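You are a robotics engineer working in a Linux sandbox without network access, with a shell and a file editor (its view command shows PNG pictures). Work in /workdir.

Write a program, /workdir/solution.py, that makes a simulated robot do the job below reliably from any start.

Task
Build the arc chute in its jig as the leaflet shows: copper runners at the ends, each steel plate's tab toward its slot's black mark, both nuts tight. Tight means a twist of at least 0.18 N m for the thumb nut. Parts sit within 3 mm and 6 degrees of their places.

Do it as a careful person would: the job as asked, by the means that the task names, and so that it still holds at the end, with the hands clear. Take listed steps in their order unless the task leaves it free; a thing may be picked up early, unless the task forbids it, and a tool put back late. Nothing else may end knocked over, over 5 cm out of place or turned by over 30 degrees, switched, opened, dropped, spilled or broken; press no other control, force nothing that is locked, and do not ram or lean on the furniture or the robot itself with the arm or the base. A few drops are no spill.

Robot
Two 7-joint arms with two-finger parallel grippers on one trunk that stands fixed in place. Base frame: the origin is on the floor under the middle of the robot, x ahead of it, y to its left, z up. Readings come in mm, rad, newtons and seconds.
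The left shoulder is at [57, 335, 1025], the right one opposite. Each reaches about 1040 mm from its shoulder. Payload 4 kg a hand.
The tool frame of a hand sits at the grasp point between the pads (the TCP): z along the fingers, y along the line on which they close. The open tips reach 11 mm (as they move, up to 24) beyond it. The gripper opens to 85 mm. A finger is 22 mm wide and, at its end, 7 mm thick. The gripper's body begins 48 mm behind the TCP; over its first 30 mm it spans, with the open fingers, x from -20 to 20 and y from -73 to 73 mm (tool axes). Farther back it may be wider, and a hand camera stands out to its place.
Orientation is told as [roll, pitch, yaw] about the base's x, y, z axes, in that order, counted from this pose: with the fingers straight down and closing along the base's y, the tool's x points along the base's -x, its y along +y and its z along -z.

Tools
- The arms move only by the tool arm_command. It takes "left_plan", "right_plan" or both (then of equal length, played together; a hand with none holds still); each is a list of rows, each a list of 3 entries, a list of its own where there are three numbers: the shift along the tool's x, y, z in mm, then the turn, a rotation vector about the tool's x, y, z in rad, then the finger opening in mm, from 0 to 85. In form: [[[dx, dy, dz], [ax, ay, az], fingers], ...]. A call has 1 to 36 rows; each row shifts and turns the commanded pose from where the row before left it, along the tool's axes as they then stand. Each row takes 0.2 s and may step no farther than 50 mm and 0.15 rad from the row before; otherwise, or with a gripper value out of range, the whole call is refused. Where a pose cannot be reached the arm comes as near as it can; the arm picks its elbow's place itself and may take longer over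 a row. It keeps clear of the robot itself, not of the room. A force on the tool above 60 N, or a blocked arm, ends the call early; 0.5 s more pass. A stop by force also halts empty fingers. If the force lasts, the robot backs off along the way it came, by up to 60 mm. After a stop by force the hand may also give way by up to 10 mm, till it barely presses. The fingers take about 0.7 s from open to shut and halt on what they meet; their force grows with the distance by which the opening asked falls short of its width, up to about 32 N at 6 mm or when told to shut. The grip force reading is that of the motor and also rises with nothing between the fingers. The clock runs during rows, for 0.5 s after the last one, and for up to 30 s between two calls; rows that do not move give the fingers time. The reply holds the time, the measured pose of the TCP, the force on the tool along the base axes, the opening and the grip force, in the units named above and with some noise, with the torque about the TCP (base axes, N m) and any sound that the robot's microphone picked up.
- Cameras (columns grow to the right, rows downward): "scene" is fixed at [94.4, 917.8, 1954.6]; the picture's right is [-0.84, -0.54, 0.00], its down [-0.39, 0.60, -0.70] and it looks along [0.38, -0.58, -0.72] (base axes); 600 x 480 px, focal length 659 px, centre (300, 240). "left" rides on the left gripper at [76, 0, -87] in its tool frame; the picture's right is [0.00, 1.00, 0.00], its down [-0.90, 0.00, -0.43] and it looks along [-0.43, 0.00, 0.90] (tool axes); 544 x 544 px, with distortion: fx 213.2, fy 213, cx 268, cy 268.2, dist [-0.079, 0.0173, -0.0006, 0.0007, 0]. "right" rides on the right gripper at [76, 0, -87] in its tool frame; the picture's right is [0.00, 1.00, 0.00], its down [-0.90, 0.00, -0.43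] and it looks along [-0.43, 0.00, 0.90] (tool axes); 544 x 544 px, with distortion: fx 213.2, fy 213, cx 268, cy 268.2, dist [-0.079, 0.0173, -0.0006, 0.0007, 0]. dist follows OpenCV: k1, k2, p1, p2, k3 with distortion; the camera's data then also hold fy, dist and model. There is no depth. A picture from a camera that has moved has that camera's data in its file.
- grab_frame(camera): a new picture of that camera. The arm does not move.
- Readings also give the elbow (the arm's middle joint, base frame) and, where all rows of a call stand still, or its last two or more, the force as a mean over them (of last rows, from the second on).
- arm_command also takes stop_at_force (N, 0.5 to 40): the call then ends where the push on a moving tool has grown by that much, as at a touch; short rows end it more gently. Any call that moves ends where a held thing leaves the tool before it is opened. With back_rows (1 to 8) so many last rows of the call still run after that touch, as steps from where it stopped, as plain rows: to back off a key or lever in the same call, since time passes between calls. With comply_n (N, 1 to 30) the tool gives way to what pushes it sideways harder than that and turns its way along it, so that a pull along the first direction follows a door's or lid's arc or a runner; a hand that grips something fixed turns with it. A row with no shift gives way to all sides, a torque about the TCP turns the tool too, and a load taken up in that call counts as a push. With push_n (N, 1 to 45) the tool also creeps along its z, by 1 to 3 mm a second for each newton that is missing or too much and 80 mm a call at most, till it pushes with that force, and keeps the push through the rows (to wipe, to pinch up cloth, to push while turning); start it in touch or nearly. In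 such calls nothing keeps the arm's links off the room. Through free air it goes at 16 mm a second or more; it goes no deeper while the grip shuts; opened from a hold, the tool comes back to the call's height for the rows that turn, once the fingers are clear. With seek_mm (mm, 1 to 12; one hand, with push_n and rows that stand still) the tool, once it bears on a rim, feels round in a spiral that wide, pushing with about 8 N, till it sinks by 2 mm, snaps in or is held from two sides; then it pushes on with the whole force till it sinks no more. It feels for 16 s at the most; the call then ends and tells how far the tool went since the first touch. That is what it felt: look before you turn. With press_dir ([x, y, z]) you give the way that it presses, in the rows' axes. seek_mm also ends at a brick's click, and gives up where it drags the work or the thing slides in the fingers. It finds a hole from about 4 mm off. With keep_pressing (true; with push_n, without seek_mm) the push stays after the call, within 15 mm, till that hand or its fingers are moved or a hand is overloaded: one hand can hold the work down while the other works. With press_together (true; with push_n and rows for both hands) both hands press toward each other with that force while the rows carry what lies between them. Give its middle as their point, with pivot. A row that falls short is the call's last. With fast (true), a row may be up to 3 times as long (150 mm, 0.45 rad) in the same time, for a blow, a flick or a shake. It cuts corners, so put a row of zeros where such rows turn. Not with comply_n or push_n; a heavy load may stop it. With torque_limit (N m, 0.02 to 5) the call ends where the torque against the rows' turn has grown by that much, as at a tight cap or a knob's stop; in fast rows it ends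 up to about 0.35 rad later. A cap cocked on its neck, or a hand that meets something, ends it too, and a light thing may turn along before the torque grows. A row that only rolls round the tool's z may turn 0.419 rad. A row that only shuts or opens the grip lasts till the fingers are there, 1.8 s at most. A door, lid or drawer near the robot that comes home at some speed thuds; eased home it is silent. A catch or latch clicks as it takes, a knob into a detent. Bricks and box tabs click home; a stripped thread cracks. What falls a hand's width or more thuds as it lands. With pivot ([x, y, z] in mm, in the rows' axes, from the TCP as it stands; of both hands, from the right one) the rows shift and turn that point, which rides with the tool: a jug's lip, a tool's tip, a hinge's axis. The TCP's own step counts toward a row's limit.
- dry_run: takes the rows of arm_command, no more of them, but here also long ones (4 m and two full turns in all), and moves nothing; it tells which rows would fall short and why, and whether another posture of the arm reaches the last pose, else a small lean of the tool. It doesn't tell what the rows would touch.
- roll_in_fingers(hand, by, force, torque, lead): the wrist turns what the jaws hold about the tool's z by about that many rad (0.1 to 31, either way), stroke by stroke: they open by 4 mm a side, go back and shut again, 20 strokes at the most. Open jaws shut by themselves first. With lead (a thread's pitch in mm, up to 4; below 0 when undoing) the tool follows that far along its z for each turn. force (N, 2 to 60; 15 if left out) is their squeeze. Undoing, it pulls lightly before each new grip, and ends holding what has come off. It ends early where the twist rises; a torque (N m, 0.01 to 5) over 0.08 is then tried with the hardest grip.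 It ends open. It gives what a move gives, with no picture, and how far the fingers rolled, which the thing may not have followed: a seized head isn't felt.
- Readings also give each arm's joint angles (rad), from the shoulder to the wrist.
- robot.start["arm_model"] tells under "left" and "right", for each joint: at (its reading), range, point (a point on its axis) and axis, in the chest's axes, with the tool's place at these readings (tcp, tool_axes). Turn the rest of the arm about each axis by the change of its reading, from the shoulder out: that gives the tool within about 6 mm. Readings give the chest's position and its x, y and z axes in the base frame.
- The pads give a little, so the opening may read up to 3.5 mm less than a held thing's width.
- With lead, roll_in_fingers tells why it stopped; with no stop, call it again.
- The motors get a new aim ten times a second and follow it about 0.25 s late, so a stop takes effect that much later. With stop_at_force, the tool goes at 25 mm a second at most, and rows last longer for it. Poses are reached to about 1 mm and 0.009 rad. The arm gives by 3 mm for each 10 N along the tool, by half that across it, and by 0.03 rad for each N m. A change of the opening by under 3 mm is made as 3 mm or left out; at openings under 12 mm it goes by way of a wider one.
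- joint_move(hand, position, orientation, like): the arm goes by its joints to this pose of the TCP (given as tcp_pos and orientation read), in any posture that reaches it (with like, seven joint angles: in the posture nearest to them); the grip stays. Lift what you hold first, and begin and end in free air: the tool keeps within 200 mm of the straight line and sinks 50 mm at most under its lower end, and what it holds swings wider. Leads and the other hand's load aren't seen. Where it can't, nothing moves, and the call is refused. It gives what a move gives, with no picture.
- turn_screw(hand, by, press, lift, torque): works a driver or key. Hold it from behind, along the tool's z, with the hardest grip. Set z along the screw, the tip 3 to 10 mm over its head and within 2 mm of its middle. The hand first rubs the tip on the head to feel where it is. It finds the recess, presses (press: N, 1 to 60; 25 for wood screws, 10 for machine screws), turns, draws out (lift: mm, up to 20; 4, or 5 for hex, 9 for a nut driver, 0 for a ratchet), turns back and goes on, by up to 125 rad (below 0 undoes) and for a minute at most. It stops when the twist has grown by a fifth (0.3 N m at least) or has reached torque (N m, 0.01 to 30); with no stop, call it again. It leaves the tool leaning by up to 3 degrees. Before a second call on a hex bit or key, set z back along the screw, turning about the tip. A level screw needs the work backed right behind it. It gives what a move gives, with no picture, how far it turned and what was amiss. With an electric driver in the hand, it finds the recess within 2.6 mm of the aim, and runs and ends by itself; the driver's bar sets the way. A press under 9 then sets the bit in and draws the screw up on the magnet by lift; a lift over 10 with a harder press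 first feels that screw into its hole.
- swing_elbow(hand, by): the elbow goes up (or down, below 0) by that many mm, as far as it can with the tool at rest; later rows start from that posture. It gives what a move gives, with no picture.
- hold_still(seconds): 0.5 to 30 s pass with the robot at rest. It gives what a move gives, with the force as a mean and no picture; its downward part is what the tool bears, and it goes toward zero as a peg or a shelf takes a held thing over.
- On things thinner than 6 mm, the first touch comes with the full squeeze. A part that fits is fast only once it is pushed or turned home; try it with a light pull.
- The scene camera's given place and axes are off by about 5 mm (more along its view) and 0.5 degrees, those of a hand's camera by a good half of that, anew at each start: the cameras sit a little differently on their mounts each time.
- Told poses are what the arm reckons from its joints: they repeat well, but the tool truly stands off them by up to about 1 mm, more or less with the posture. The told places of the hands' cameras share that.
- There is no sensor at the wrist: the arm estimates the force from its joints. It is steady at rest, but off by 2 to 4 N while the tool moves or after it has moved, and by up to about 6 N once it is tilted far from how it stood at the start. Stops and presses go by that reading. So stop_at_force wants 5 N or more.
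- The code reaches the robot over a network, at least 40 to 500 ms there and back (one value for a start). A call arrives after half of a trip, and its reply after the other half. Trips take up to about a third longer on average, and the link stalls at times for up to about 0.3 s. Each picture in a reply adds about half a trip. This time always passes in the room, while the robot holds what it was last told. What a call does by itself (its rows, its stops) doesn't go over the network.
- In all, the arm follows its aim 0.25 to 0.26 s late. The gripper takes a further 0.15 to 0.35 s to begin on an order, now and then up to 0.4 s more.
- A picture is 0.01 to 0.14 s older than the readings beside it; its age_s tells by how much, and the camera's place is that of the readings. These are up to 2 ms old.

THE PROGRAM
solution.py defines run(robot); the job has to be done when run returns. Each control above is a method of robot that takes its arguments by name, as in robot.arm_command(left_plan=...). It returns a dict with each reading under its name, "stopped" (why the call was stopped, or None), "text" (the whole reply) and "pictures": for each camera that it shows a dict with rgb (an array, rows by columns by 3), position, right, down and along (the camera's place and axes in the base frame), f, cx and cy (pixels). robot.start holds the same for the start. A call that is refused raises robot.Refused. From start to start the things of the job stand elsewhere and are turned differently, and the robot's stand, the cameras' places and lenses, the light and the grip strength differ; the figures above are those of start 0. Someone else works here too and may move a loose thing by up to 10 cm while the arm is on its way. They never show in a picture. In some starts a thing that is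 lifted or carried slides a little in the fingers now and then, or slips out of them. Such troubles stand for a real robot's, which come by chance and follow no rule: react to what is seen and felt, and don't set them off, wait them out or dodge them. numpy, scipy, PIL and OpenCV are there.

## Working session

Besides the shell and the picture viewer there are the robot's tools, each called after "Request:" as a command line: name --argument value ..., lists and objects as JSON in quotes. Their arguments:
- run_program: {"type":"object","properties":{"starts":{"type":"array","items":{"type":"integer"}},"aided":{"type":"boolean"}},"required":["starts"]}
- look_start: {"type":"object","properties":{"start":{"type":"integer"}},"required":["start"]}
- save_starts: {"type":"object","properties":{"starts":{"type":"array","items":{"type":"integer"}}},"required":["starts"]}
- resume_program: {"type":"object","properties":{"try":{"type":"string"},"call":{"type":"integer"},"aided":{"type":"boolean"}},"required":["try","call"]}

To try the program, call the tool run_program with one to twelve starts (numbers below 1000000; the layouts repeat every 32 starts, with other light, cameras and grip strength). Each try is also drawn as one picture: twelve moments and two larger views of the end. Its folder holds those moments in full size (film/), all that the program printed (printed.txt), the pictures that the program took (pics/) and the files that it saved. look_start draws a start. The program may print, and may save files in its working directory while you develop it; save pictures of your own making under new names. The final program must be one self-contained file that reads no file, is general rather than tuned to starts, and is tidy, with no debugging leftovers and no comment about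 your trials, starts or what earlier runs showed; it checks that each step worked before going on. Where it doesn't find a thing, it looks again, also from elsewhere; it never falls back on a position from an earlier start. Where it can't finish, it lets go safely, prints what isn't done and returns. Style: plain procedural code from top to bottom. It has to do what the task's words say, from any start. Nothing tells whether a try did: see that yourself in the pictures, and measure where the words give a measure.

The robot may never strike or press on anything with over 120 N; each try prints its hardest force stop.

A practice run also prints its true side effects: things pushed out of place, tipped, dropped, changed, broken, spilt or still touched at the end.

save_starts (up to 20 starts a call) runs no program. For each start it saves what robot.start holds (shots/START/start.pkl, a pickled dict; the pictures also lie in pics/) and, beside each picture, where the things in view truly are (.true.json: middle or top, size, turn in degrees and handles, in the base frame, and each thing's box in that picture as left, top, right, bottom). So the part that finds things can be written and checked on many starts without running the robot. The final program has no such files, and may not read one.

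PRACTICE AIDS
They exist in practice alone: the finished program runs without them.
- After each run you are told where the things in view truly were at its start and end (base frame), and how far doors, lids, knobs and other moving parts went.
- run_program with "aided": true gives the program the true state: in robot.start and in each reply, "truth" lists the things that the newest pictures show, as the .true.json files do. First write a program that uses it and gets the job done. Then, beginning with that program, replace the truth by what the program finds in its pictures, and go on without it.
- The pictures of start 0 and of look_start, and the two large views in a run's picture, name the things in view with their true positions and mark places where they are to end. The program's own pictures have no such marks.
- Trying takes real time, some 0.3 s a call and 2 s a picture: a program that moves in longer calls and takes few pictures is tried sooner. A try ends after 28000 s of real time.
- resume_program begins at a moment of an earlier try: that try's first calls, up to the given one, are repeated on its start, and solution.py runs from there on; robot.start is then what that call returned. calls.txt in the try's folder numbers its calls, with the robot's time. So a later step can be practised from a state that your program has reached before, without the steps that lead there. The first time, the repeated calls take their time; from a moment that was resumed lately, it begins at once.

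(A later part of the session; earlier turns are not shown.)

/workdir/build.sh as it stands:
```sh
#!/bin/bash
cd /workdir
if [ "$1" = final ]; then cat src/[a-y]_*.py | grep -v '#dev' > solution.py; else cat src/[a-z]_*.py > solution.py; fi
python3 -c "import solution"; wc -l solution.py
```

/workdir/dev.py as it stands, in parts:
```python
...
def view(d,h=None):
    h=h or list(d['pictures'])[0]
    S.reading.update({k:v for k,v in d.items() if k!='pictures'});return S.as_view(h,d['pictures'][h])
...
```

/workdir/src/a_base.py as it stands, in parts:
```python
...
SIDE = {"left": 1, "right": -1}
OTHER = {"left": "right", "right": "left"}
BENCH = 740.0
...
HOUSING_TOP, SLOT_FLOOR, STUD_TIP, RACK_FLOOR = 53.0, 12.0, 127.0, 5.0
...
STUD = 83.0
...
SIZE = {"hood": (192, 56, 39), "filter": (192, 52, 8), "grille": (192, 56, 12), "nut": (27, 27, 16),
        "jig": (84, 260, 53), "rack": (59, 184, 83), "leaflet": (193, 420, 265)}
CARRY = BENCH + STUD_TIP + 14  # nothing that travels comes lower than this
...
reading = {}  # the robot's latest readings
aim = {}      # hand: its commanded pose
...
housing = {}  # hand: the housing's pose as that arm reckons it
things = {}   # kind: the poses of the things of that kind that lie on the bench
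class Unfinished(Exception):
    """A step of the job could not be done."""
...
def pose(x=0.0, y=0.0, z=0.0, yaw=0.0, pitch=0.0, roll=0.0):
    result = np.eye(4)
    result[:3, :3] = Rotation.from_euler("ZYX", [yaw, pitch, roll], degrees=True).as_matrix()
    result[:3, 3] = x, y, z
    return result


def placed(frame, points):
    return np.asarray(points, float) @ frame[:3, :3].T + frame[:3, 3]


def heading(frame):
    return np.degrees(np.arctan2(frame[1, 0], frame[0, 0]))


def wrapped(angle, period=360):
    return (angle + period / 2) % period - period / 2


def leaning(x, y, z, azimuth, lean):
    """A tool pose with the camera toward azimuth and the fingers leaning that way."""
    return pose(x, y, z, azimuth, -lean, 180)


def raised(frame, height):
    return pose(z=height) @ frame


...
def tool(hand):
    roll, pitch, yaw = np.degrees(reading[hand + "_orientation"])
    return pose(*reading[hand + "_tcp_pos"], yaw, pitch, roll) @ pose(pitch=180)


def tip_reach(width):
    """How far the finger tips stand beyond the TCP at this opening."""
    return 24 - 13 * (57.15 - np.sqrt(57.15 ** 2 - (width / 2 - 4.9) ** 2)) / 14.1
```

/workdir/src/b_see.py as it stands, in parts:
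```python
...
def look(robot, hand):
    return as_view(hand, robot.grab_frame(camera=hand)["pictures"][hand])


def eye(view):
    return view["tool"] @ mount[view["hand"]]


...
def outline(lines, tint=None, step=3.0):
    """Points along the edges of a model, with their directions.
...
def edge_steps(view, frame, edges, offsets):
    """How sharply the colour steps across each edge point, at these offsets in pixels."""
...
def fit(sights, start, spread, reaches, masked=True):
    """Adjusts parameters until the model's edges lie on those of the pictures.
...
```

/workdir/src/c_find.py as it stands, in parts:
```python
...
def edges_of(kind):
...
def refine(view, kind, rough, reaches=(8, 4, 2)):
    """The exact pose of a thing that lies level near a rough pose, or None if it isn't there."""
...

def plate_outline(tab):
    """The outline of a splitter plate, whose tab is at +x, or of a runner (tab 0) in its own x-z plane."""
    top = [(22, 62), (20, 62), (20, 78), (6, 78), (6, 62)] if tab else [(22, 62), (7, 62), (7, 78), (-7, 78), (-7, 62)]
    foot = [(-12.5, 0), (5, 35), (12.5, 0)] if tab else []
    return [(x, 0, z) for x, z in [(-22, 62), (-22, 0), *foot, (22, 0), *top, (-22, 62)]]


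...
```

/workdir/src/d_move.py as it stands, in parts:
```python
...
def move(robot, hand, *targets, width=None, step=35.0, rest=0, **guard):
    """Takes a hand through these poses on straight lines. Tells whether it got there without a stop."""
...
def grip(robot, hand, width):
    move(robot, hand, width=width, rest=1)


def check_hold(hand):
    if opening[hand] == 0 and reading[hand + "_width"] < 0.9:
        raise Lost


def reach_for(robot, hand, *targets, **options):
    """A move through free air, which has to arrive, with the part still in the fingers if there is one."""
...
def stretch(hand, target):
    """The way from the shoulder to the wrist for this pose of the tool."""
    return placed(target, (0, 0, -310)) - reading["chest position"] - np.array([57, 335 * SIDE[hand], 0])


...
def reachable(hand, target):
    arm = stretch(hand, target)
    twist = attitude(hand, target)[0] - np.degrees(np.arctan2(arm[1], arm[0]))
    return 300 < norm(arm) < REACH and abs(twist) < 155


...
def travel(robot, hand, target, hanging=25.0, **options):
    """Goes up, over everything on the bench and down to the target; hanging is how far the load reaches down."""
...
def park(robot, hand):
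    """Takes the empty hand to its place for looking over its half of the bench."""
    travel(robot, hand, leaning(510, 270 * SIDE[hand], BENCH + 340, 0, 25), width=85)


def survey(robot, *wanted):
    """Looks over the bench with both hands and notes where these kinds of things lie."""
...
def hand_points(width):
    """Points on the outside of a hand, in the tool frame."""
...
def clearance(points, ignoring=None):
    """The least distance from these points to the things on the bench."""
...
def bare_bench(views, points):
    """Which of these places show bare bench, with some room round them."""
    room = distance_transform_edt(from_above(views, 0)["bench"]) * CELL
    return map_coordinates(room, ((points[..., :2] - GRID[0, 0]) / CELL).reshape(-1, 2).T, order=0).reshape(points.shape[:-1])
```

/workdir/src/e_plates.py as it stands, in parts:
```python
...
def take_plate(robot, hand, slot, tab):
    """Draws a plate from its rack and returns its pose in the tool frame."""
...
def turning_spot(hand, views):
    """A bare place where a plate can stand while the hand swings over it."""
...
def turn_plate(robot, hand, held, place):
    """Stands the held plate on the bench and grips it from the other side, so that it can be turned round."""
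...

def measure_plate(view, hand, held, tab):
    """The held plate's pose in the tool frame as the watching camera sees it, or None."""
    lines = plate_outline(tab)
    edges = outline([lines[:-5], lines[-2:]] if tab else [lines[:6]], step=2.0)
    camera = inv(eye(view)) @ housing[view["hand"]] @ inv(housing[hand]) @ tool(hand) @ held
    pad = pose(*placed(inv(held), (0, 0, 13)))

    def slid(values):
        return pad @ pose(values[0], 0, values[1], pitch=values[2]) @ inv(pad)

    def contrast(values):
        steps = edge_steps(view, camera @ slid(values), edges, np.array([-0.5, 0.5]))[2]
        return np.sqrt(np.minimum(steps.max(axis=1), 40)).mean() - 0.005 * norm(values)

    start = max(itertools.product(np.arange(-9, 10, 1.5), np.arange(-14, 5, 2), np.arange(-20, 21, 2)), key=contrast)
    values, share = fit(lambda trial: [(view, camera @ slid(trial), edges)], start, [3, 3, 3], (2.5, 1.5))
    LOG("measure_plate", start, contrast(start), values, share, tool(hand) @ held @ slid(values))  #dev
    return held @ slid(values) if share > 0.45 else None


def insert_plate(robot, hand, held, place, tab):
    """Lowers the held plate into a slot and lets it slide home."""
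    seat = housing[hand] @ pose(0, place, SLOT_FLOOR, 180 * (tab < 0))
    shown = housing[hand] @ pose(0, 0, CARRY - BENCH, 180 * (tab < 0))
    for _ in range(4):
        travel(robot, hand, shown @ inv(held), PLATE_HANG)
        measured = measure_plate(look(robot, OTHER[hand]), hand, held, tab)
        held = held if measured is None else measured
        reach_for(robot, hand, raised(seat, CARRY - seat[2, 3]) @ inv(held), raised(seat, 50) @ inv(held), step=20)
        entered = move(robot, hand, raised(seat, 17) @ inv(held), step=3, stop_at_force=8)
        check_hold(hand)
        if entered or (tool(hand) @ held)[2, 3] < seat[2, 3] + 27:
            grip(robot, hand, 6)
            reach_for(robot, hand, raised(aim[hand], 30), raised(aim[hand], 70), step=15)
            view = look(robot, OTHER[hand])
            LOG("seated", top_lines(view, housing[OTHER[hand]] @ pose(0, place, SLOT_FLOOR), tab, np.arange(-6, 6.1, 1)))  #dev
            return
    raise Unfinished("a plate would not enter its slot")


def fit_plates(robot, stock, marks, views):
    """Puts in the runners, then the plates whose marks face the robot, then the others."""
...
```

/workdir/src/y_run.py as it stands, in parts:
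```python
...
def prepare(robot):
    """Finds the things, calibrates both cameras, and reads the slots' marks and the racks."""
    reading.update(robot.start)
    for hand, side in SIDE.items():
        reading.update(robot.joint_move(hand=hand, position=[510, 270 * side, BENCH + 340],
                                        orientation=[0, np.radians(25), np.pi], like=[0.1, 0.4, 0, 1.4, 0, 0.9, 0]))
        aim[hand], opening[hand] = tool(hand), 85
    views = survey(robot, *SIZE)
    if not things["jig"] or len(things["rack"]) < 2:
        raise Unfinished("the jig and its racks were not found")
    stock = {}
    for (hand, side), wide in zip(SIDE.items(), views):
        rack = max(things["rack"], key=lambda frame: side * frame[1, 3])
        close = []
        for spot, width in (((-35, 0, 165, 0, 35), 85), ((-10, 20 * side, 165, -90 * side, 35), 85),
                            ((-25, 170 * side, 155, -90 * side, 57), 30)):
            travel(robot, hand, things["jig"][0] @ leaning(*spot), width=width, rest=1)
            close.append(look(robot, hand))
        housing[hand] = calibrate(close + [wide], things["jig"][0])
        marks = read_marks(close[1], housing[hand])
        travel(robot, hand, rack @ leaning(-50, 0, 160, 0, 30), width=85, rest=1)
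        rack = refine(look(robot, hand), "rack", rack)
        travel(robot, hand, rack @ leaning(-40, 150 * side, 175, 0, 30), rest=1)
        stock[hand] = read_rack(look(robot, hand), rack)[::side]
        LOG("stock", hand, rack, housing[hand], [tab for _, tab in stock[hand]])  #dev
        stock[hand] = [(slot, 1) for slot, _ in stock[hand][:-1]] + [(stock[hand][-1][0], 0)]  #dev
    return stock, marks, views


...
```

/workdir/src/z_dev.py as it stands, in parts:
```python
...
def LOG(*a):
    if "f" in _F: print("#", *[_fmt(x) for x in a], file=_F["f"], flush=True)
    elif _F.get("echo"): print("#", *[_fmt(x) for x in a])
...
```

Request:
run_program --starts '[17]' --aided true

```text
start 17: the program ran to its end; ended at 126 s after 55 calls; force stops 0; side effects: none; picture: runs/015_start17/film.png
truly, at the start (base frame, mm): arc runner middle [750.0, 245.0, 784.0], turned -90.0 degrees; splitter plate middle [750.0, 223.0, 784.0], turned -90.0 degrees; splitter plate middle [750.0, 201.0, 784.0], turned -90.0 degrees; splitter plate middle [750.0, 181.0, 784.0], turned -90.0 degrees; splitter plate middle [750.0, 159.0, 784.0], turned -90.0 degrees; splitter plate middle [750.0, 137.0, 784.0], turned -90.0 degrees; splitter plate middle [750.0, 115.0, 784.0], turned -90.0 degrees; splitter plate middle [750.0, -313.0, 784.0], turned -90.0 degrees; splitter plate middle [750.0, -335.0, 784.0], turned -90.0 degrees; splitter plate middle [750.0, -357.0, 784.0], turned -90.0 degrees; splitter plate middle [750.0, -381.0, 784.0], turned -90.0 degrees; splitter plate middle [750.0, -401.0, 784.0], turned -90.0 degrees; splitter plate middle [750.0, -425.0, 784.0], turned -90.0 degrees; arc runner middle [750.0, -445.0, 784.0], turned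 -90.0 degrees; chute hood middle [662.0, 213.0, 759.0], turned -93.0 degrees; flame filter middle [629.0, -339.0, 744.0], turned -98.0 degrees
truly, at the end (base frame, mm): arc runner middle [725.0, -34.0, 791.0], turned -90.0 degrees; splitter plate middle [750.0, 223.0, 784.0], turned -90.0 degrees; splitter plate middle [750.0, 201.0, 784.0], turned -90.0 degrees; splitter plate middle [750.0, 181.0, 784.0], turned -90.0 degrees; splitter plate middle [750.0, 159.0, 784.0], turned -90.0 degrees; splitter plate middle [750.0, 137.0, 784.0], turned -90.0 degrees; splitter plate middle [803.0, 115.0, 764.0], turned -91.0 degrees; splitter plate middle [750.0, -313.0, 784.0], turned -90.0 degrees; splitter plate middle [750.0, -335.0, 784.0], turned -90.0 degrees; splitter plate middle [750.0, -357.0, 784.0], turned -90.0 degrees; splitter plate middle [750.0, -381.0, 784.0], turned -90.0 degrees; splitter plate middle [750.0, -401.0, 784.0], turned -90.0 degrees; splitter plate middle [750.0, -423.0, 784.0], turned -90.0 degrees; arc runner middle [726.0, -165.0, 791.0], turned -90.0 degrees; chute hood middle [662.0, 213.0, 759.0], turned -93.0 degrees; flame filter middle [629.0, -339.0, 744.0], turned -98.0 degrees
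Traceback (most recent call last):
  File "solution.py", line 710, in run
    try: _run(_Rec(robot))
         ~~~~^^^^^^^^^^^^^
  File "solution.py", line 672, in run
    fit_plates(robot, stock, marks, views)
    ~~~~~~~~~~^^^^^^^^^^^^^^^^^^^^^^^^^^^^
  File "solution.py", line 628, in fit_plates
    held = take_plate(robot, hand, slot, found)
  File "solution.py", line 542, in take_plate
    reach_for(robot, hand, raised(aim[hand], 30), step=10)
    ~~~~~~~~~^^^^^^^^^^^^^^^^^^^^^^^^^^^^^^^^^^^^^^^^^^^^^
  File "solution.py", line 420, in reach_for
    check_hold(hand)
    ~~~~~~~~~~^^^^^^
  File "solution.py", line 413, in check_hold
    raise Lost
<run_path>.Lost
```

```bash
cd /workdir; grep -v "^# find" runs/015_start17/log.txt | sed 's/fit_plates>//; s/>reach_for//' | head -90 | cut -c1-190
```

```text
1 t7 l prepare <509.9 269.1 1080.2 | -0.1 -24.9 -179.7> w 85.1 F [0.2, 2.6, 0.7] Tz -0.04  
2 t13 r prepare <509.7 -269.8 1080.2 | 0.0 -25.0 180.0> w 85.1 F [-0.2, -1.6, 1.0] Tz 0.12  
3 t14 l prepare>survey>park>travel <510.1 271.2 1080.0 | 0.3 -25.3 179.6> w 85.1 F [1.6, 3.1, 0.1] Tz 0.01  
4 t16 r prepare>survey>park>travel <510.8 -270.4 1080.2 | -0.1 -25.0 -179.9> w 85.1 F [0.0, -1.9, 1.1] Tz 0.14  
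5 PIC p000 left prepare>survey
6 PIC p001 right prepare>survey
7 t27 l prepare>travel <688.9 -95.8 904.6 | 0.1 -34.8 179.8> w 85.1 F [-1.5, 2.8, 0.2] Tz -0.03  
8 PIC p002 left prepare
9 t31 l prepare>travel <714.4 -75.0 904.7 | -90.0 -34.9 180.0> w 85.1 F [0.8, 1.0, -2.4] Tz -0.08  
10 PIC p003 left prepare
11 t34 l prepare>travel <700.4 75.2 894.3 | -90.4 -57.0 180.0> w 30.1 F [0.5, 1.9, -1.4] Tz -0.06  
12 PIC p004 left prepare
# calibrate left [2.00 -0.98 5.34 0.05 0.29 -0.15 -0.46 -5.64 -0.07] 0.93
# marks [3.34 0.37 3.33 0.33 3.57 0.31 4.25 0.32 4.13 0.26 3.93 0.19]
13 t39 l prepare>travel <702.6 185.2 900.0 | 0.3 -29.9 179.6> w 84.8 F [-0.1, 3.1, -0.7] Tz -0.04  
14 PIC p005 left prepare
# refine rack [-3.06 -5.73 -0.59] 0.66
15 t42 l prepare>travel <710.3 329.5 915.9 | -0.6 -30.1 -179.8> w 84.8 F [-0.7, 2.5, 1.2] Tz -0.01  
16 PIC p006 left prepare
# rack -66.00 [-17.31 -21.18 58.78]
# rack -44.00 [-2.25 -2.51 87.59]
# rack -22.00 [-0.43 -1.66 95.42]
# rack 0.00 [-1.52 -2.20 83.13]
# rack 22.00 [-4.39 -4.33 83.57]
# rack 44.00 [-2.93 -2.36 85.38]
# rack 66.00 [4.70 88.32 4.01]
# stock left <749.4 179.3 740.0 | -0.6 0.0 0.0> <724.5 -100.6 740.0 | -0.1 0.0 0.0> [1 1 1 1 1 1 0]
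17 t46 r prepare>travel <689.6 -95.3 904.7 | -0.2 -35.1 -179.8> w 85.1 F [-0.9, -1.4, 1.4] Tz 0.05  
18 PIC p007 right prepare
19 t50 r prepare>travel <715.1 -114.8 904.5 | 90.1 -34.9 179.9> w 85.1 F [-1.7, 0.2, -0.5] Tz -0.27  
20 PIC p008 right prepare
21 t54 r prepare>travel <700.3 -265.7 894.9 | 89.7 -57.1 -179.8> w 30.1 F [-0.6, 0.5, -1.1] Tz -0.07  
22 PIC p009 right prepare
# calibrate right [1.34 1.04 -3.53 -0.06 -0.04 -0.08 -0.12 -5.93 -0.01] 0.93
# marks [3.74 0.25 3.82 0.26 4.46 0.30 3.87 0.33 3.24 0.37 3.15 0.34]
23 t58 r prepare>travel <697.5 -377.5 900.5 | 0.2 -30.1 179.6> w 85.1 F [0.0, -0.5, 0.7] Tz -0.1  
24 PIC p010 right prepare
# refine rack [1.59 -3.00 -0.06] 0.65
25 t61 r prepare>travel <709.6 -530.4 914.6 | -0.1 -30.2 -179.7> w 85.1 F [-1.0, -1.7, 1.1] Tz 0.06  
26 PIC p011 right prepare
# rack -66.00 [-0.02 97.43 6.46]
# rack -44.00 [-0.12 -8.75 82.44]
# rack -22.00 [-3.10 -1.75 70.72]
# rack 0.00 [-4.51 -4.85 85.01]
# rack 22.00 [-4.93 -3.35 75.11]
# rack 44.00 [-1.50 -4.37 76.17]
# rack 66.00 [-26.20 -25.25 41.85]
# stock right <749.1 -380.5 740.0 | -0.1 0.0 0.0> <724.9 -100.9 740.0 | -0.0 0.0 0.0> [1 1 1 1 1 1 0]
27 t65 l watch>travel <699.5 70.1 894.7 | -90.0 -57.0 -179.9> w 84.8 F [1.3, 1.1, -1.5] Tz -0.24  
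28 t68 r take_plate>travel <730.9 -445.8 854.1 | 0.2 -30.1 179.8> w 12.0 F [-0.7, -0.6, 2.0] Tz 0.04  
29 t71 r take_plate <729.9 -446.1 812.1 | 0.1 -30.0 179.9> w 12.0 F [-0.4, -1.1, 0.1] Tz 0.01  
30 t72 r take_plate>grip <729.9 -446.3 812.3 | 0.1 -30.0 179.8> w 2.4 F [-0.4, -1.2, 0.4] Tz 0.01  
31 t74 r take_plate <730.1 -446.7 843.2 | 0.1 -29.9 179.8> w 2.4 F [-0.6, -1.0, 1.0] Tz 0.11  
32 t78 r insert_plate>travel <706.7 -101.1 950.2 | -0.2 -29.8 -179.7> w 2.4 F [-0.3, -0.7, 1.4] Tz -0.1  
33 t79 r insert_plate>travel <706.8 -101.7 948.4 | -0.3 -29.7 -179.7> w 2.4 F [-0.4, -1.0, 0.9] Tz -0.12  
34 PIC p012 left insert_plate
# measure_plate [0.00 0 0] 5.89 [0.61 -0.02 0.57] 0.81 <725.7 -101.5 880.9 | -0.2 0.8 0.4>
35 t82 r insert_plate <705.5 -165.9 869.9 | 0.2 -30.6 179.6> w 2.4 F [-0.6, -0.7, 0.7] Tz 0.06  
36 t85 r insert_plate <705.5 -165.3 836.7 | 0.2 -30.6 179.6> w 2.4 F [-0.8, -1.0, 0.9] Tz -0.1  
37 t86 r insert_plate>grip <705.6 -165.4 836.3 | 0.2 -30.6 179.6> w 5.6 F [-0.7, -1.1, 1.5] Tz -0.09  
38 t88 r insert_plate <705.5 -166.2 907.0 | 0.2 -30.6 179.6> w 5.6 F [-1.1, -1.3, 1.3] Tz 0.07  
39 PIC p013 left insert_plate
# seated [-29.37 -48.38 -46.53 -31.65 -10.43 3.34 13.33 4.31 -5.29 -20.71 -27.17 -26.94 -21.77]
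40 t94 r watch>travel <700.2 -270.6 894.3 | 90.3 -57.0 179.8> w 85.1 F [0.2, 0.2, -1.2] Tz -0.23  
41 t98 l take_plate>travel <731.9 244.9 854.5 | -0.8 -30.0 -179.9> w 12.0 F [0.3, 1.0, 1.0] Tz 0.05  
42 t100 l take_plate <731.3 245.1 812.6 | -0.9 -29.9 -179.9> w 12.0 F [1.0, 3.5, 1.1] Tz -0.06  
43 t101 l take_plate>grip <731.2 245.3 812.6 | -0.9 -29.9 -179.8> w 2.4 F [1.0, 3.6, 1.1] Tz -0.05  
44 t103 l take_plate <731.7 245.0 843.7 | -0.8 -29.9 -179.9> w 2.4 F [0.9, 1.9, -0.6] Tz 0.04  
45 t108 l insert_plate>travel <706.4 -100.8 948.6 | -0.3 -30.3 179.9> w 2.4 F [-0.5, 2.9, 0.9] Tz -0.04  
46 PIC p014 right insert_plate
# measure_plate [-1.50 0 0] 5.96 [-0.50 -0.21 0.44] 0.81 <724.8 -101.0 880.8 | -0.2 0.1 -0.2>
47 t110 l insert_plate <705.4 -35.4 869.3 | -0.2 -30.4 -179.6> w 2.4 F [0.5, 2.1, 0.8] Tz -0.04  
48 t113 l insert_plate <704.9 -35.5 836.4 | -0.2 -30.4 -179.7> w 2.4 F [-0.3, 2.2, 0.9] Tz 0.03  
49 t115 l insert_plate>grip <705.6 -34.8 837.5 | -0.3 -30.3 -179.9> w 5.1 F [-1.4, 0.9, 0.8] Tz 0.07  
50 t117 l insert_plate <705.5 -34.5 907.1 | -0.2 -30.3 -179.9> w 5.1 F [-0.2, 2.5, -0.9] Tz -0.06  
51 PIC p015 right insert_plate
# seated [-35.66 -41.78 -39.37 -36.34 -18.15 -1.69 11.76 3.46 -16.31 -31.58 -46.65 -36.84 -29.64]
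52 t120 l take_plate>travel <753.8 113.0 864.8 | -0.6 -29.9 180.0> w 12.5 F [-1.3, 3.3, 0.8] Tz -0.05  
53 t122 l take_plate <753.7 112.5 825.2 | -0.6 -29.9 180.0> w 12.5 F [-0.4, 1.9, -0.3] Tz 0.03  
54 t124 l take_plate>grip <753.7 112.8 825.1 | -0.6 -29.9 -179.9> w 2.4 F [-0.2, 2.4, 0.1] Tz 0.05  
55 t126 l take_plate <753.9 112.8 855.5 | -0.6 -29.9 180.0> w 0.0 F [1.0, 2.9, -0.7] Tz -0.14  STOP stopped in row 4 (left hand): the held thing left the tool; the commanded pose is now the 
# Traceback (most recent call last):
  File "solution.py", line 710, in run
    try: _run(_Rec(robot))
         ~~~~^^^^^^^^^^^^^
  File "solution.py", line 672, in run
    fit_plates(robot, stock, marks, views)
    ~~~~~~~~~~^^^^^^^^^^^^^^^^^^^^^^^^^^^^
  File "solution.py", line 628, in fit_plates
    held = take_plate(robot, hand, slot, found)
```

View /workdir/runs/015_start17/film.png

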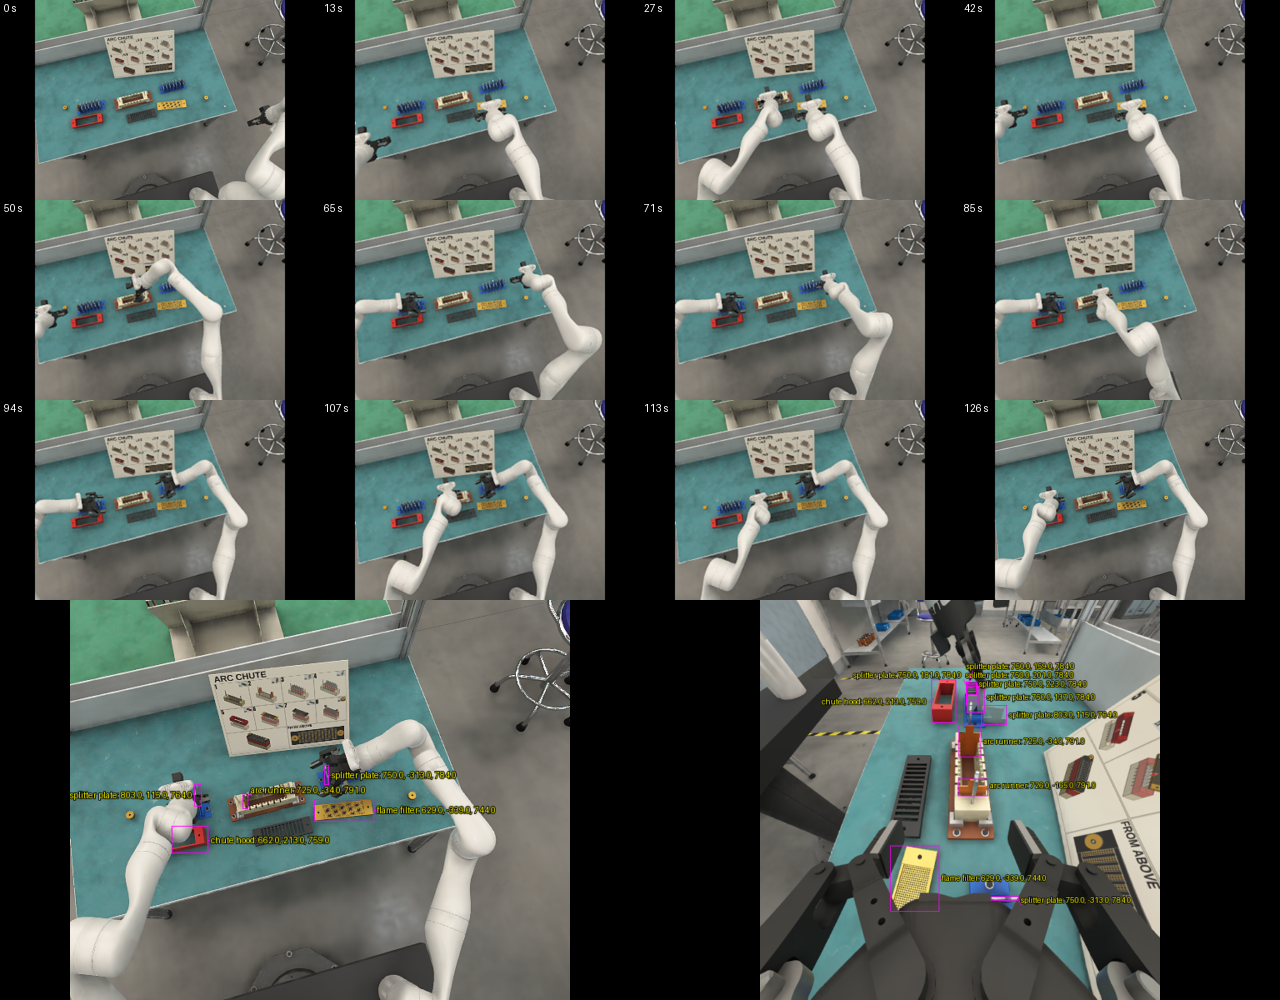

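```bash
cd /workdir; python3 - <<'E'
s=open('src/e_plates.py').read()
a=s.index('def measure_plate');b=s.index('def insert_plate')
s=s[:a]+s[b:]
s=s.replace('''        measured = measure_plate(look(robot, OTHER[hand]), hand, held, tab)
        held = held if measured is None else measured
''','''        measured = measure_held(look(robot, OTHER[hand]), hand, held, [edges])
        held = held if measured is None else measured
''').replace('''    for _ in range(4):
        travel(robot, hand, shown''','''    lines = plate_outline(tab)
    edges = outline([lines[:-5], lines[-2:]] if tab else [lines[:6]], step=2.0)
    for _ in range(4):
        travel(robot, hand, shown''')
s=s.replace('''                held = take_plate(robot, hand, slot, found)
                if found != tab:
                    if hand not in spots:
                        spots[hand] = turning_spot(hand, views)
                    held = turn_plate(robot, hand, held, spots[hand])
                insert_plate(robot, hand, held, place, tab)
''','''                try:
                    held = take_plate(robot, hand, slot, found)
                    if found != tab:
                        if hand not in spots:
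                            spots[hand] = turning_spot(hand, views)
                        held = turn_plate(robot, hand, held, spots[hand])
                    insert_plate(robot, hand, held, place, tab)
                except Lost:
                    LOG("LOST", tool(hand))
                    grip(robot, hand, 12)
                    reach_for(robot, hand, raised(aim[hand], 60))
                    look(robot, hand)
                    look(robot, OTHER[hand])
                    views = survey(robot, "hood", "filter", "grille", "nut")
                    spots, watcher = {}, None
''')
open('src/e_plates.py','w').write(s)
s=open('src/c_find.py').read()
s=s.replace('''def plate_outline''','''def measure_held(view, hand, held, edges):
    """A held part's pose in the tool frame, for it may have slid between the pads; None if it can't be made out."""
    camera = inv(eye(view)) @ housing[view["hand"]] @ inv(housing[hand]) @ tool(hand) @ held
    pad = pose(*placed(inv(held), (0, 0, 13)))

    def slid(values):
        return pad @ pose(values[0], 0, values[1], pitch=values[2]) @ inv(pad)

    def contrast(values):
        frame = camera @ slid(values)
        steps = [edge_steps(view, frame, part, np.array([-0.7, 0.7]))[2].max(axis=1) for part in edges]
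        return sum(np.sqrt(np.clip(step, 0, 40)).mean() for step in steps) - 0.005 * norm(values)

    start = max(itertools.product(np.arange(-9, 10, 1.5), np.arange(-14, 5, 2), np.arange(-20, 21, 2)), key=contrast)
    values, share = fit(lambda trial: [(view, camera @ slid(trial), part) for part in edges], start, [3, 3, 3], (3, 1.5))
    LOG("measure", start, contrast(start), values, share, tool(hand) @ held @ slid(values))  #dev
    return held @ slid(values) if share > 0.45 else None


def plate_outline''')
open('src/c_find.py','w').write(s)
s=open('src/y_run.py').read()
s=s.replace('''        fit_plates(robot, stock, marks, views)
''','''        fit_plates(robot, stock, marks, views)
        for kind in SEAT:
            stack(robot, kind)
        for hand in SIDE:
            start_nut(robot, hand)
        for hand in SIDE:
            tighten(robot, hand)
        survey(robot)
''').replace("        stock[hand] = [(slot, 1) for slot, _ in stock[hand][:-1]] + [(stock[hand][-1][0], 0)]  #dev\n","")
open('src/y_run.py','w').write(s)
E
cat > src/f_stack.py <<'E'
# ---------------------------------------------------------------- hood, filter and grille

SEAT = {"hood": 53.0, "filter": 92.0, "grille": 100.0}  # heights of the seated parts' undersides
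NUT_SEAT = 112.0
LOOSE = ("hood", "filter", "grille", "nut", "leaflet")


def clasp(kind, part, azimuth, lean):
    """The tool pose that holds a level part across its width, the pads ending above its underside."""
    tip, angle = tip_reach(SIZE[kind][1]), np.radians(lean)
    height = {"hood": 21, "nut": 2}.get(kind, 1) + tip * np.cos(angle) + 11 * np.sin(angle)
    return pose(*part[:3, 3], azimuth) @ leaning((6 - tip) * np.sin(angle), 0, height, 0, lean)


def over_studs(hand, kind, along):
    """Where this hand holds a part before it lowers it; along is the part's place along the housing."""
    spot = housing[hand] @ pose(0, along, CARRY - BENCH, -90 * SIDE[hand])
    if kind != "nut":
        return spot
    return pose(*spot[:3, 3], np.degrees(np.arctan2(spot[1, 3] - 335 * SIDE[hand], spot[0, 3] - 57)))


def plan_grip(kind, part, along):
    """The best way to grip a part, and whether it can go from there straight to its place; None if there is none."""
    if kind == "nut":
        ways = itertools.product(SIDE, range(-180, 180, 10), range(20, 56, 5), [0], [0])
    else:
        ways = itertools.product(SIDE, (0, 180), range(20, 56, 5), (0, 10, -10, 20, -20), (0, 25, -25, 50, -50))
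    best, least = None, np.inf
    for hand, turn, lean, skew, offset in ways:
        hold = clasp(kind, part @ pose(offset), heading(part) + turn + skew, lean)
        target = over_studs(hand, kind, along)
        direct = abs(skew) + abs(offset) == 0 and lean < 50 and reachable(hand, clasp(kind, target, heading(target), lean))
        cost = 0.3 * abs(lean - 34) + abs(skew) + 0.3 * abs(offset) + 30 * (not direct) + norm(stretch(hand, hold)) / 100
        if cost > least or not reachable(hand, hold) or not reachable(hand, raised(hold, CARRY - BENCH)):
            continue
        span = SIZE[kind][1] / np.cos(np.radians(skew)) + 22 * np.tan(np.radians(abs(skew)))
        for margin in (11, 7, 4):
            width = min(span + 2 * margin, 85)
            points = np.vstack([placed(raised(hold, up), hand_points(width)) for up in (0, 20, 50, 100)])
            total = cost + 0.3 * (11 - margin) + 5 * max(7 - clearance(points, part), 0)
            if total < least:
                least, best = total, dict(hand=hand, turn=turn + skew, lean=lean, offset=offset, width=width, direct=direct)
    LOG("plan", kind, part, least, best)  #dev
    return best


def free_place(hand, kind, held, along, views):
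    """A pose on the bare bench where this hand can lay a part so that it can be gripped well."""
    length, width, _ = SIZE[kind]
    footprint = [(x, y, 0) for x in np.linspace(-length, length, 9) / 2 for y in (-width / 2, 0, width / 2)]
    places = [pose(x, y, BENCH, yaw * SIDE[hand])
              for x in range(540, 800, 20) for y in range(-560, 561, 20) for yaw in (-90, -60, -30, 0)]
    room = bare_bench(views, np.array([placed(place, footprint) for place in places])).min(axis=1)
    for place in sorted(itertools.compress(places, room > 20), key=lambda place: abs(place[1, 3] - housing[hand][1, 3])):
        hold = place @ inv(held)
        if reachable(hand, raised(hold, CARRY - BENCH)) and clearance(placed(hold, hand_points(85))) > 8:
            plan = plan_grip(kind, place, along)
            if plan and plan["direct"]:
                return place
    raise Unfinished(f"there is no free place on the bench for the {kind}")


def lay_down(robot, hand, kind, held, place):
    travel(robot, hand, raised(place, 25) @ inv(held), hanging(held, kind))
    move(robot, hand, raised(place, -2) @ inv(held), step=3, stop_at_force=8)
    grip(robot, hand, SIZE[kind][1] + 14)
    reach_for(robot, hand, raised(aim[hand], 60))


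def hanging(held, kind):
    return norm(held[:3, 3])


def take(robot, kind, along):
    """Picks up a part of this kind, first moving it if it lies awkwardly. Returns the hand and the part's pose in it."""
    for _ in range(8):
        views = survey(robot, *LOOSE)
        if not things[kind]:
            continue
        part = max(things[kind], key=lambda frame: along * frame[1, 3])
        plan = plan_grip(kind, part, along)
        if plan is None:
            raise Unfinished(f"the {kind} lies out of reach")
        hand = plan["hand"]

        def hold_on(frame):
            return clasp(kind, frame @ pose(plan["offset"]), heading(frame) + plan["turn"], plan["lean"])

        travel(robot, hand, raised(hold_on(part), 115), width=85, rest=1)
        part = refine(look(robot, hand), kind, part, (14, 8, 4, 2))
        if part is None:
            continue
        reach_for(robot, hand, raised(hold_on(part), 45), width=plan["width"], step=20)
        if not move(robot, hand, hold_on(part), step=5, stop_at_force=8):
            continue
        grip(robot, hand, 0)
        if abs(reading[hand + "_width"] + 1 - SIZE[kind][1]) > 3.5:
            grip(robot, hand, plan["width"])
            continue
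        square = wrapped(plan["turn"], 180) * (kind != "nut")
        held = inv(tool(hand)) @ pose(*(part @ pose(plan["offset"]))[:3, 3], heading(hold_on(part)))
        held = held @ pose(-plan["offset"] * np.cos(np.radians(plan["turn"] - square)))
        things[kind] = []
        reach_for(robot, hand, raised(aim[hand], 30), step=10)
        if plan["direct"]:
            return hand, held
        lay_down(robot, hand, kind, held, free_place(hand, kind, held, along, views))
    raise Unfinished(f"the {kind} could not be found or picked up")


def thread(robot, hand, kind, held, along):
    """Feeds the held part on to the studs. Returns its pose in the hand and its pose over the studs."""
    spot = over_studs(hand, kind, along)
    travel(robot, hand, spot @ inv(held), hanging(held, kind), rest=1)
    for miss in (0, 0, 1.2, 1.2j, -1.2, -1.2j, 2 + 2j, 2 - 2j, -2 - 2j, -2 + 2j):
        measured = measure_held(look(robot, hand), hand, held, edges_of(kind))
        held = held if measured is None else measured
        above = spot @ pose(miss.real, miss.imag)
        reach_for(robot, hand, raised(above, -4) @ inv(held), raised(above, -9) @ inv(held), step=4)
        move(robot, hand, raised(above, -26) @ inv(held), step=1.5, stop_at_force=6)
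        check_hold(hand)
        LOG("entered", kind, miss, tool(hand) @ held)  #dev
        if (tool(hand) @ held)[2, 3] < BENCH + STUD_TIP - 4:
            return held, above
        reach_for(robot, hand, spot @ inv(held), step=10, rest=1)
    raise Unfinished(f"the {kind} would not go over the studs")


def stack(robot, kind):
    """Sets the hood, the filter or the grille on the studs."""
    for _ in range(4):
        try:
            hand, held = take(robot, kind, 0)
            held, above = thread(robot, hand, kind, held, 0)
        except Lost:
            LOG("LOST", kind)  #dev
            continue
        seat = raised(above, BENCH + SEAT[kind] - above[2, 3])
        move(robot, hand, raised(seat, 0.5) @ inv(held), step=4, stop_at_force=12)
        LOG("down", kind, tool(hand) @ held)  #dev
        grip(robot, hand, 72)
        reach_for(robot, hand, raised(aim[hand], 80), step=20, rest=1)
        refine(look(robot, hand), kind, seat, (4, 2))
        return
    raise Unfinished(f"the {kind} kept slipping from the fingers")


# ---------------------------------------------------------------- thumb nuts

def start_nut(robot, screwing):
    """Sets a nut on the stud on this hand's side."""
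    along = STUD * SIDE[screwing]
    for _ in range(4):
        try:
            hand, held = take(robot, "nut", along)
            thread(robot, hand, "nut", held, along)
        except Lost:
            LOG("LOST", "nut")  #dev
            continue
        grip(robot, hand, 40)
        reach_for(robot, hand, raised(aim[hand], 50), step=20)
        look(robot, hand)  #dev
        return
    raise Unfinished("a nut kept slipping from the fingers")


def tighten(robot, hand):
    """Runs a nut down stroke by stroke until the wrist is wound up by its twist."""
    park(robot, OTHER[hand])
    spot = over_studs(hand, "nut", STUD * SIDE[hand])
    turns = heading(spot) + np.linspace(60, -60, 17)
    lean = next(lean for lean in range(20, 50, 3) if all(reachable(hand, clasp("nut", spot, turn, lean)) for turn in turns))
    height, tight = BENCH + STUD_TIP - 7, 0
    travel(robot, hand, raised(clasp("nut", spot, turns[0], lean), 15), width=40)
    for stroke in range(45):
        nut = raised(spot, height - spot[2, 3])
        reach_for(robot, hand, clasp("nut", nut, turns[0], lean), step=6)
        grip(robot, hand, 0)
        check_hold(hand)
        move(robot, hand, *(clasp("nut", raised(nut, -0.02 * k), turn, lean) for k, turn in enumerate(turns)), rest=1)
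        wound, twist = heading(tool(hand)), reading[hand + "_wrist_torque"][2]
        grip(robot, hand, 38)
        spring = np.radians(wound - heading(tool(hand))) / 0.03
        LOG("stroke", stroke, lean, height, spring, twist - reading[hand + "_wrist_torque"][2])  #dev
        tight = tight + 1 if spring > 0.2 else 0
        if tight == 2:
            reach_for(robot, hand, raised(aim[hand], 50), step=20)
            look(robot, hand)  #dev
            return
        height = max(height - 1 / 3, BENCH + NUT_SEAT)
        reach_for(robot, hand, *(clasp("nut", nut, turn, lean) for turn in turns[::-1]))
    raise Unfinished("a nut did not come tight")


E
./build.sh
```

```text
922 solution.py
```

Request:
run_program --starts '[0]' --aided true

```text
start 0: the program ran to its end; ended at 1302 s after 600 calls; force stops 0; side effects: none; picture: runs/016_start0/film.png
truly, at the start (base frame, mm): arc runner middle [750.0, 345.0, 784.0], turned -90.0 degrees; splitter plate middle [750.0, 323.0, 784.0], turned -90.0 degrees; splitter plate middle [750.0, 301.0, 784.0], turned -90.0 degrees; splitter plate middle [750.0, 281.0, 784.0], turned -90.0 degrees; splitter plate middle [750.0, 259.0, 784.0], turned -90.0 degrees; splitter plate middle [750.0, 237.0, 784.0], turned -90.0 degrees; splitter plate middle [750.0, 215.0, 784.0], turned -90.0 degrees; splitter plate middle [750.0, -213.0, 784.0], turned -90.0 degrees; splitter plate middle [750.0, -235.0, 784.0], turned -90.0 degrees; splitter plate middle [750.0, -257.0, 784.0], turned -90.0 degrees; splitter plate middle [750.0, -281.0, 784.0], turned -90.0 degrees; splitter plate middle [750.0, -301.0, 784.0], turned -90.0 degrees; splitter plate middle [750.0, -325.0, 784.0], turned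 -90.0 degrees; arc runner middle [750.0, -345.0, 784.0], turned -90.0 degrees; chute hood middle [603.0, 284.0, 759.0], turned 106.0 degrees; flame filter middle [842.0, -453.0, 744.0], turned -131.0 degrees
truly, at the end (base frame, mm): splitter plate middle [806.0, 323.0, 764.0], turned -90.0 degrees; chute hood middle [726.0, 0.0, 812.0], turned 90.0 degrees; flame filter middle [724.0, 0.0, 836.0], turned -90.0 degrees; vent grille middle [725.0, 0.0, 846.0], turned -90.0 degrees; thumb nut middle [725.0, 83.0, 860.0], turned -34.0 degrees; thumb nut middle [725.0, -83.0, 860.0], turned -15.0 degrees
```

```bash
cd /workdir; L=runs/016_start0/log.txt; grep -E "^#|STOP" $L | grep -v -E "^# (find|rack|marks|stroke|seated)" | sed 's/fit_plates>//; s/>reach_for//' | cut -c1-170; grep stroke $L | awk '{printf "%s/%s ",$6,$7}'; grep seated $L | cut -c10-
```

```text
# calibrate left [-1.06 -1.09 3.11 -0.21 -0.21 -0.10 0.26 0.15 0.01] 0.93
# refine rack [-0.49 4.71 -0.08] 0.65
# stock left <749.5 279.7 740.0 | -0.1 0.0 0.0> <725.3 0.1 740.0 | 0.0 0.0 0.0> [1 1 1 1 1 1 0]
# calibrate right [2.28 -0.98 1.37 0.09 0.08 -0.42 0.41 -0.10 -0.09] 0.90
# refine rack [-3.24 -1.94 -0.16] 0.53
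# stock right <749.3 -279.4 740.0 | -0.2 0.0 0.0> <725.4 -0.1 740.0 | -0.1 0.0 0.0> [1 1 1 1 1 1 0]
# measure [1.50 -2 -2] 5.96 [1.46 -0.67 0.25] 0.77 <727.4 0.1 879.4 | -0.2 0.2 -0.0>
# measure [1.50 0 0] 5.99 [0.81 0.17 0.04] 0.74 <726.0 0.6 881.1 | 0.3 -0.1 -0.1>
57 t128 l turn_plate <551.3 190.3 825.5 | -89.7 -30.0 179.5> w 2.3 F [0.1, 1.1, 0.4] Tz -0.33  STOP stopped in row 12 (left hand): the force on the tool changed by as muc
# stand [-0.08 -0.24 5.31]
# measure [7.50 0 0] 5.62 [6.74 -0.17 0.20] 0.87 <718.5 -0.4 880.3 | 180.0 0.6 -0.0>
73 t167 l turn_plate <550.0 191.0 819.4 | -90.3 -30.0 -179.6> w 2.3 F [-0.1, 1.6, 0.0] Tz -0.02  STOP stopped in row 13 (left hand): the force on the tool changed by as m
# stand [0.21 0.49 -0.21]
# measure [0.00 0 0] 5.85 [-0.65 0.03 0.16] 0.88 <725.7 -0.1 880.8 | 179.9 -0.1 -0.0>
89 t205 l turn_plate <550.1 191.5 820.2 | -89.7 -30.0 179.8> w 2.3 F [1.4, 0.0, 1.7] Tz -0.13  STOP stopped in row 13 (left hand): the force on the tool changed by as muc
# stand [-0.09 0.86 0.11]
# measure [0.00 0 0] 5.91 [-0.48 -0.41 -0.07] 0.91 <726.1 -0.3 880.0 | -179.9 -0.1 -0.2>
105 t244 l turn_plate <551.0 190.5 819.3 | -90.0 -30.0 179.7> w 2.3 F [-0.5, 0.0, 0.4] Tz -0.23  STOP stopped in row 13 (left hand): the force on the tool changed by as m
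# stand [0.44 -0.11 0.20]
# measure [0.00 -2 -2] 5.91 [0.51 -0.86 -1.76] 0.91 <723.6 -0.1 879.2 | -179.8 -1.6 -0.1>
121 t283 l turn_plate <549.3 190.8 819.8 | -89.5 -30.2 179.8> w 2.3 F [-0.1, 0.6, 0.8] Tz -0.43  STOP stopped in row 13 (left hand): the force on the tool changed by as m
# stand [-0.91 -0.02 0.10]
# measure [0.00 0 0] 5.89 [-0.23 -0.47 0.07] 0.89 <725.8 -0.1 879.5 | -179.8 -0.0 -0.1>
135 t313 l take_plate <753.7 324.2 855.0 | -0.3 -29.9 179.8> w 0.0 F [-1.3, -0.9, -0.5] Tz -0.06  STOP stopped in row 4 (left hand): the held thing left the tool; the com
# LOST <753.7 324.2 855.0 | -0.3 -29.9 179.8>
# measure [1.50 -2 0] 5.56 [0.92 -1.04 -0.04] 0.81 <726.9 -0.1 880.2 | -0.1 -0.1 0.1>
# measure [1.50 0 0] 5.62 [0.80 0.44 0.13] 0.87 <725.9 1.2 882.2 | -0.1 0.0 0.3>
# measure [1.50 0 0] 5.96 [0.68 -0.97 0.01] 0.91 <725.7 0.4 880.2 | 0.2 -0.4 0.0>
# measure [1.50 0 0] 5.94 [1.03 -0.77 0.04] 0.89 <726.5 -0.3 879.8 | 0.0 0.1 -0.3>
# measure [0.00 0 -2] 6.05 [1.04 -1.02 0.08] 0.93 <726.2 -0.0 880.7 | -0.2 0.0 0.1>
# measure [0.00 -2 -4] 6.00 [0.39 -2.72 -4.24] 0.94 <730.4 -0.8 877.3 | -0.2 -4.4 -0.4>
# plan hood <602.5 285.0 740.0 | -75.0 0.0 0.0> 5.44 {'hand': 'left', 'turn': 0, 'lean': 35, 'offset': 0, 'width': np.float64(78.0), 'direct': np.True_}
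# refine hood [0.31 0.42 0.84] 1.00
# measure [0.00 0 0] 8.46 [0.32 -0.17 -0.36] 0.97 <725.6 -0.3 881.4 | -89.9 -0.4 0.1>
# entered hood 0 <724.0 0.1 854.5 | -89.8 0.0 -0.1>
# down hood <725.8 0.3 793.5 | -90.2 0.2 -0.2>
# refine hood [-0.47 0.94 -0.07] 0.96
# plan filter <842.5 -452.5 740.0 | 48.0 0.0 0.0> 8.82 {'hand': 'right', 'turn': 0, 'lean': 40, 'offset': 0, 'width': np.float64(74.0), 'direct': np.True_}
# refine filter [-1.00 -0.44 1.15] 1.00
# plan filter <807.5 -452.5 740.0 | 48.0 0.0 0.0> 7.06 {'hand': 'right', 'turn': 0, 'lean': 35, 'offset': 0, 'width': np.float64(74.0), 'direct': np.True_}
# refine filter [-0.78 -0.85 -0.98] 1.00
# measure [6.00 -6 4] 8.67 [0.74 -5.49 0.82] 0.98 <724.2 0.4 875.7 | 89.8 0.6 0.0>
# entered filter 0 <725.1 -0.4 855.8 | 90.0 0.1 -0.0>
# down filter <725.9 0.2 832.5 | 89.9 0.1 -0.1>
# refine filter [-0.01 0.97 -0.04] 0.92
# plan grille <585.0 57.5 740.0 | -57.0 0.0 0.0> 4.74 {'hand': 'left', 'turn': 0, 'lean': 35, 'offset': 0, 'width': np.float64(78.0), 'direct': np.True_}
# refine grille [-1.62 -0.91 1.63] 0.92
# measure [4.50 2 4] 7.79 [0.68 0.18 0.42] 0.95 <725.4 -0.0 882.0 | -89.6 0.6 0.4>
# entered grille 0 <725.2 0.1 855.8 | -90.1 -0.1 -0.2>
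# down grille <725.1 0.2 840.1 | -90.1 0.0 -0.2>
# refine grille [-0.46 -0.08 0.27] 0.83
# plan nut <687.5 392.5 740.0 | 0.0 0.0 0.0> 4.76 {'hand': 'left', 'turn': 10, 'lean': 35, 'offset': 0, 'width': np.float64(49.0), 'direct': np.True_}
# refine nut [0.81 0.30 0.00] 1.00
# measure [0.00 0 0] 12.65 [-0.72 -0.06 0.02] 0.79 <723.9 83.7 880.0 | -20.6 -0.2 0.2>
292 t627 l start_nut>thread <715.8 86.0 885.1 | -20.6 -35.0 -179.9> w 26.8 F [-0.1, -0.6, 1.4] Tz -0.04  STOP stopped in row 12 (left hand): the force on the tool changed
# entered nut 0 <725.2 83.6 857.9 | -20.6 -0.2 0.2>
# plan nut <592.5 -425.0 740.0 | 0.0 0.0 0.0> 3.85 {'hand': 'right', 'turn': -10, 'lean': 35, 'offset': 0, 'width': np.float64(49.0), 'direct': np.True_}
# refine nut [2.37 -0.29 0.00] 1.00
# measure [0.00 -2 0] 12.64 [0.24 -1.97 0.02] 0.74 <724.9 -82.9 878.7 | 20.7 0.2 0.1>
310 t661 r start_nut>thread <715.9 -86.9 885.0 | 20.7 -34.9 179.6> w 26.8 F [-1.3, -1.3, -0.1] Tz -0.03  STOP stopped in row 12 (right hand): the force on the tool change
# entered nut 0 <725.3 -83.7 855.7 | 20.7 0.1 -0.2>
-0.17/0.12 0.00/-0.04 0.00/0.37 0.07/0.06 0.13/0.00 -0.30/-0.05 0.00/0.19 0.00/0.45 0.07/-0.13 -0.13/0.04 0.00/-0.07 0.13/0.03 0.00/0.11 0.00/-0.08 -0.17/-0.03 0.00/-0.16 -0.30/0.10 0.00/0.05 0.33/0.21 0.23/0.28 0.00/0.00 0.00/0.00 -0.07/0.09 -0.03/-0.04 0.00/-0.07 -0.03/0.10 -0.17/0.17 0.00/-0.05 -0.30/-0.04 0.00/0.00 -0.30/-0.01 0.00/0.01 -0.27/0.03 0.07/0.12 -0.30/0.15 0.00/-0.18 0.00/-0.02 0.07/0.13 0.00/0.02 0.00/0.13 0.10/0.18 0.00/0.05 0.30/0.05 0.00/0.12 0.13/0.05 0.37/0.14 0.10/0.11 0.00/0.16 0.00/0.26 0.30/0.02 0.13/0.17 0.27/0.30 0.40/0.16 [-41.81 -54.32 -56.36 -43.82 -24.25 1.77 9.25 1.91 -14.53 -26.15 -30.03 -29.80 -25.73]
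[-13.83 -58.41 -103.12 -111.68 -65.13 -13.08 48.46 18.48 -42.98 -88.84 -64.45 -72.88 -69.26]
[-30.01 -45.67 -50.09 -63.35 -100.07 -36.04 47.80 37.07 -2.20 -56.85 -108.51 -117.38 -93.68]
[-21.38 -60.78 -95.11 -77.73 -34.91 27.90 72.81 34.91 -28.83 -88.19 -107.12 -123.70 -102.35]
[-23.02 -64.21 -101.12 -114.75 -94.35 -6.81 108.79 65.74 -3.17 -116.01 -145.34 -127.36 -81.43]
[-15.47 -57.13 -98.34 -95.04 -56.18 20.44 95.04 56.18 -20.44 -109.50 -139.75 -116.16 -74.32]
[-51.42 -100.13 -128.94 -133.32 20.12 112.71 100.85 -20.12 -168.19 -162.96 -136.82 -73.48 -33.59]
[-53.75 -53.65 -42.28 -30.55 -11.29 9.60 22.71 5.22 -22.93 -40.59 -50.96 -45.24 -43.30]
[-35.48 -36.59 -51.11 -53.56 -35.10 -5.74 3.98 2.23 -4.22 -28.61 -44.18 -45.56 -36.45]
[-55.98 -59.70 -59.31 -43.05 -6.82 0.17 3.44 -4.66 -36.96 -64.92 -58.03 -39.27 -19.23]
[-50.60 -77.12 -81.28 -72.68 -22.74 -9.27 0.78 -0.15 -24.14 -68.70 -65.85 -54.41 -26.17]
[-36.42 -67.94 -77.81 -57.43 -43.95 -28.86 -14.56 -11.09 -39.09 -66.93 -61.85 -36.32 -16.10]
[-38.91 -71.47 -99.26 -70.94 -24.07 -45.46 -57.94 -46.44 -50.39 -70.80 -63.47 -32.55 -11.10]
```

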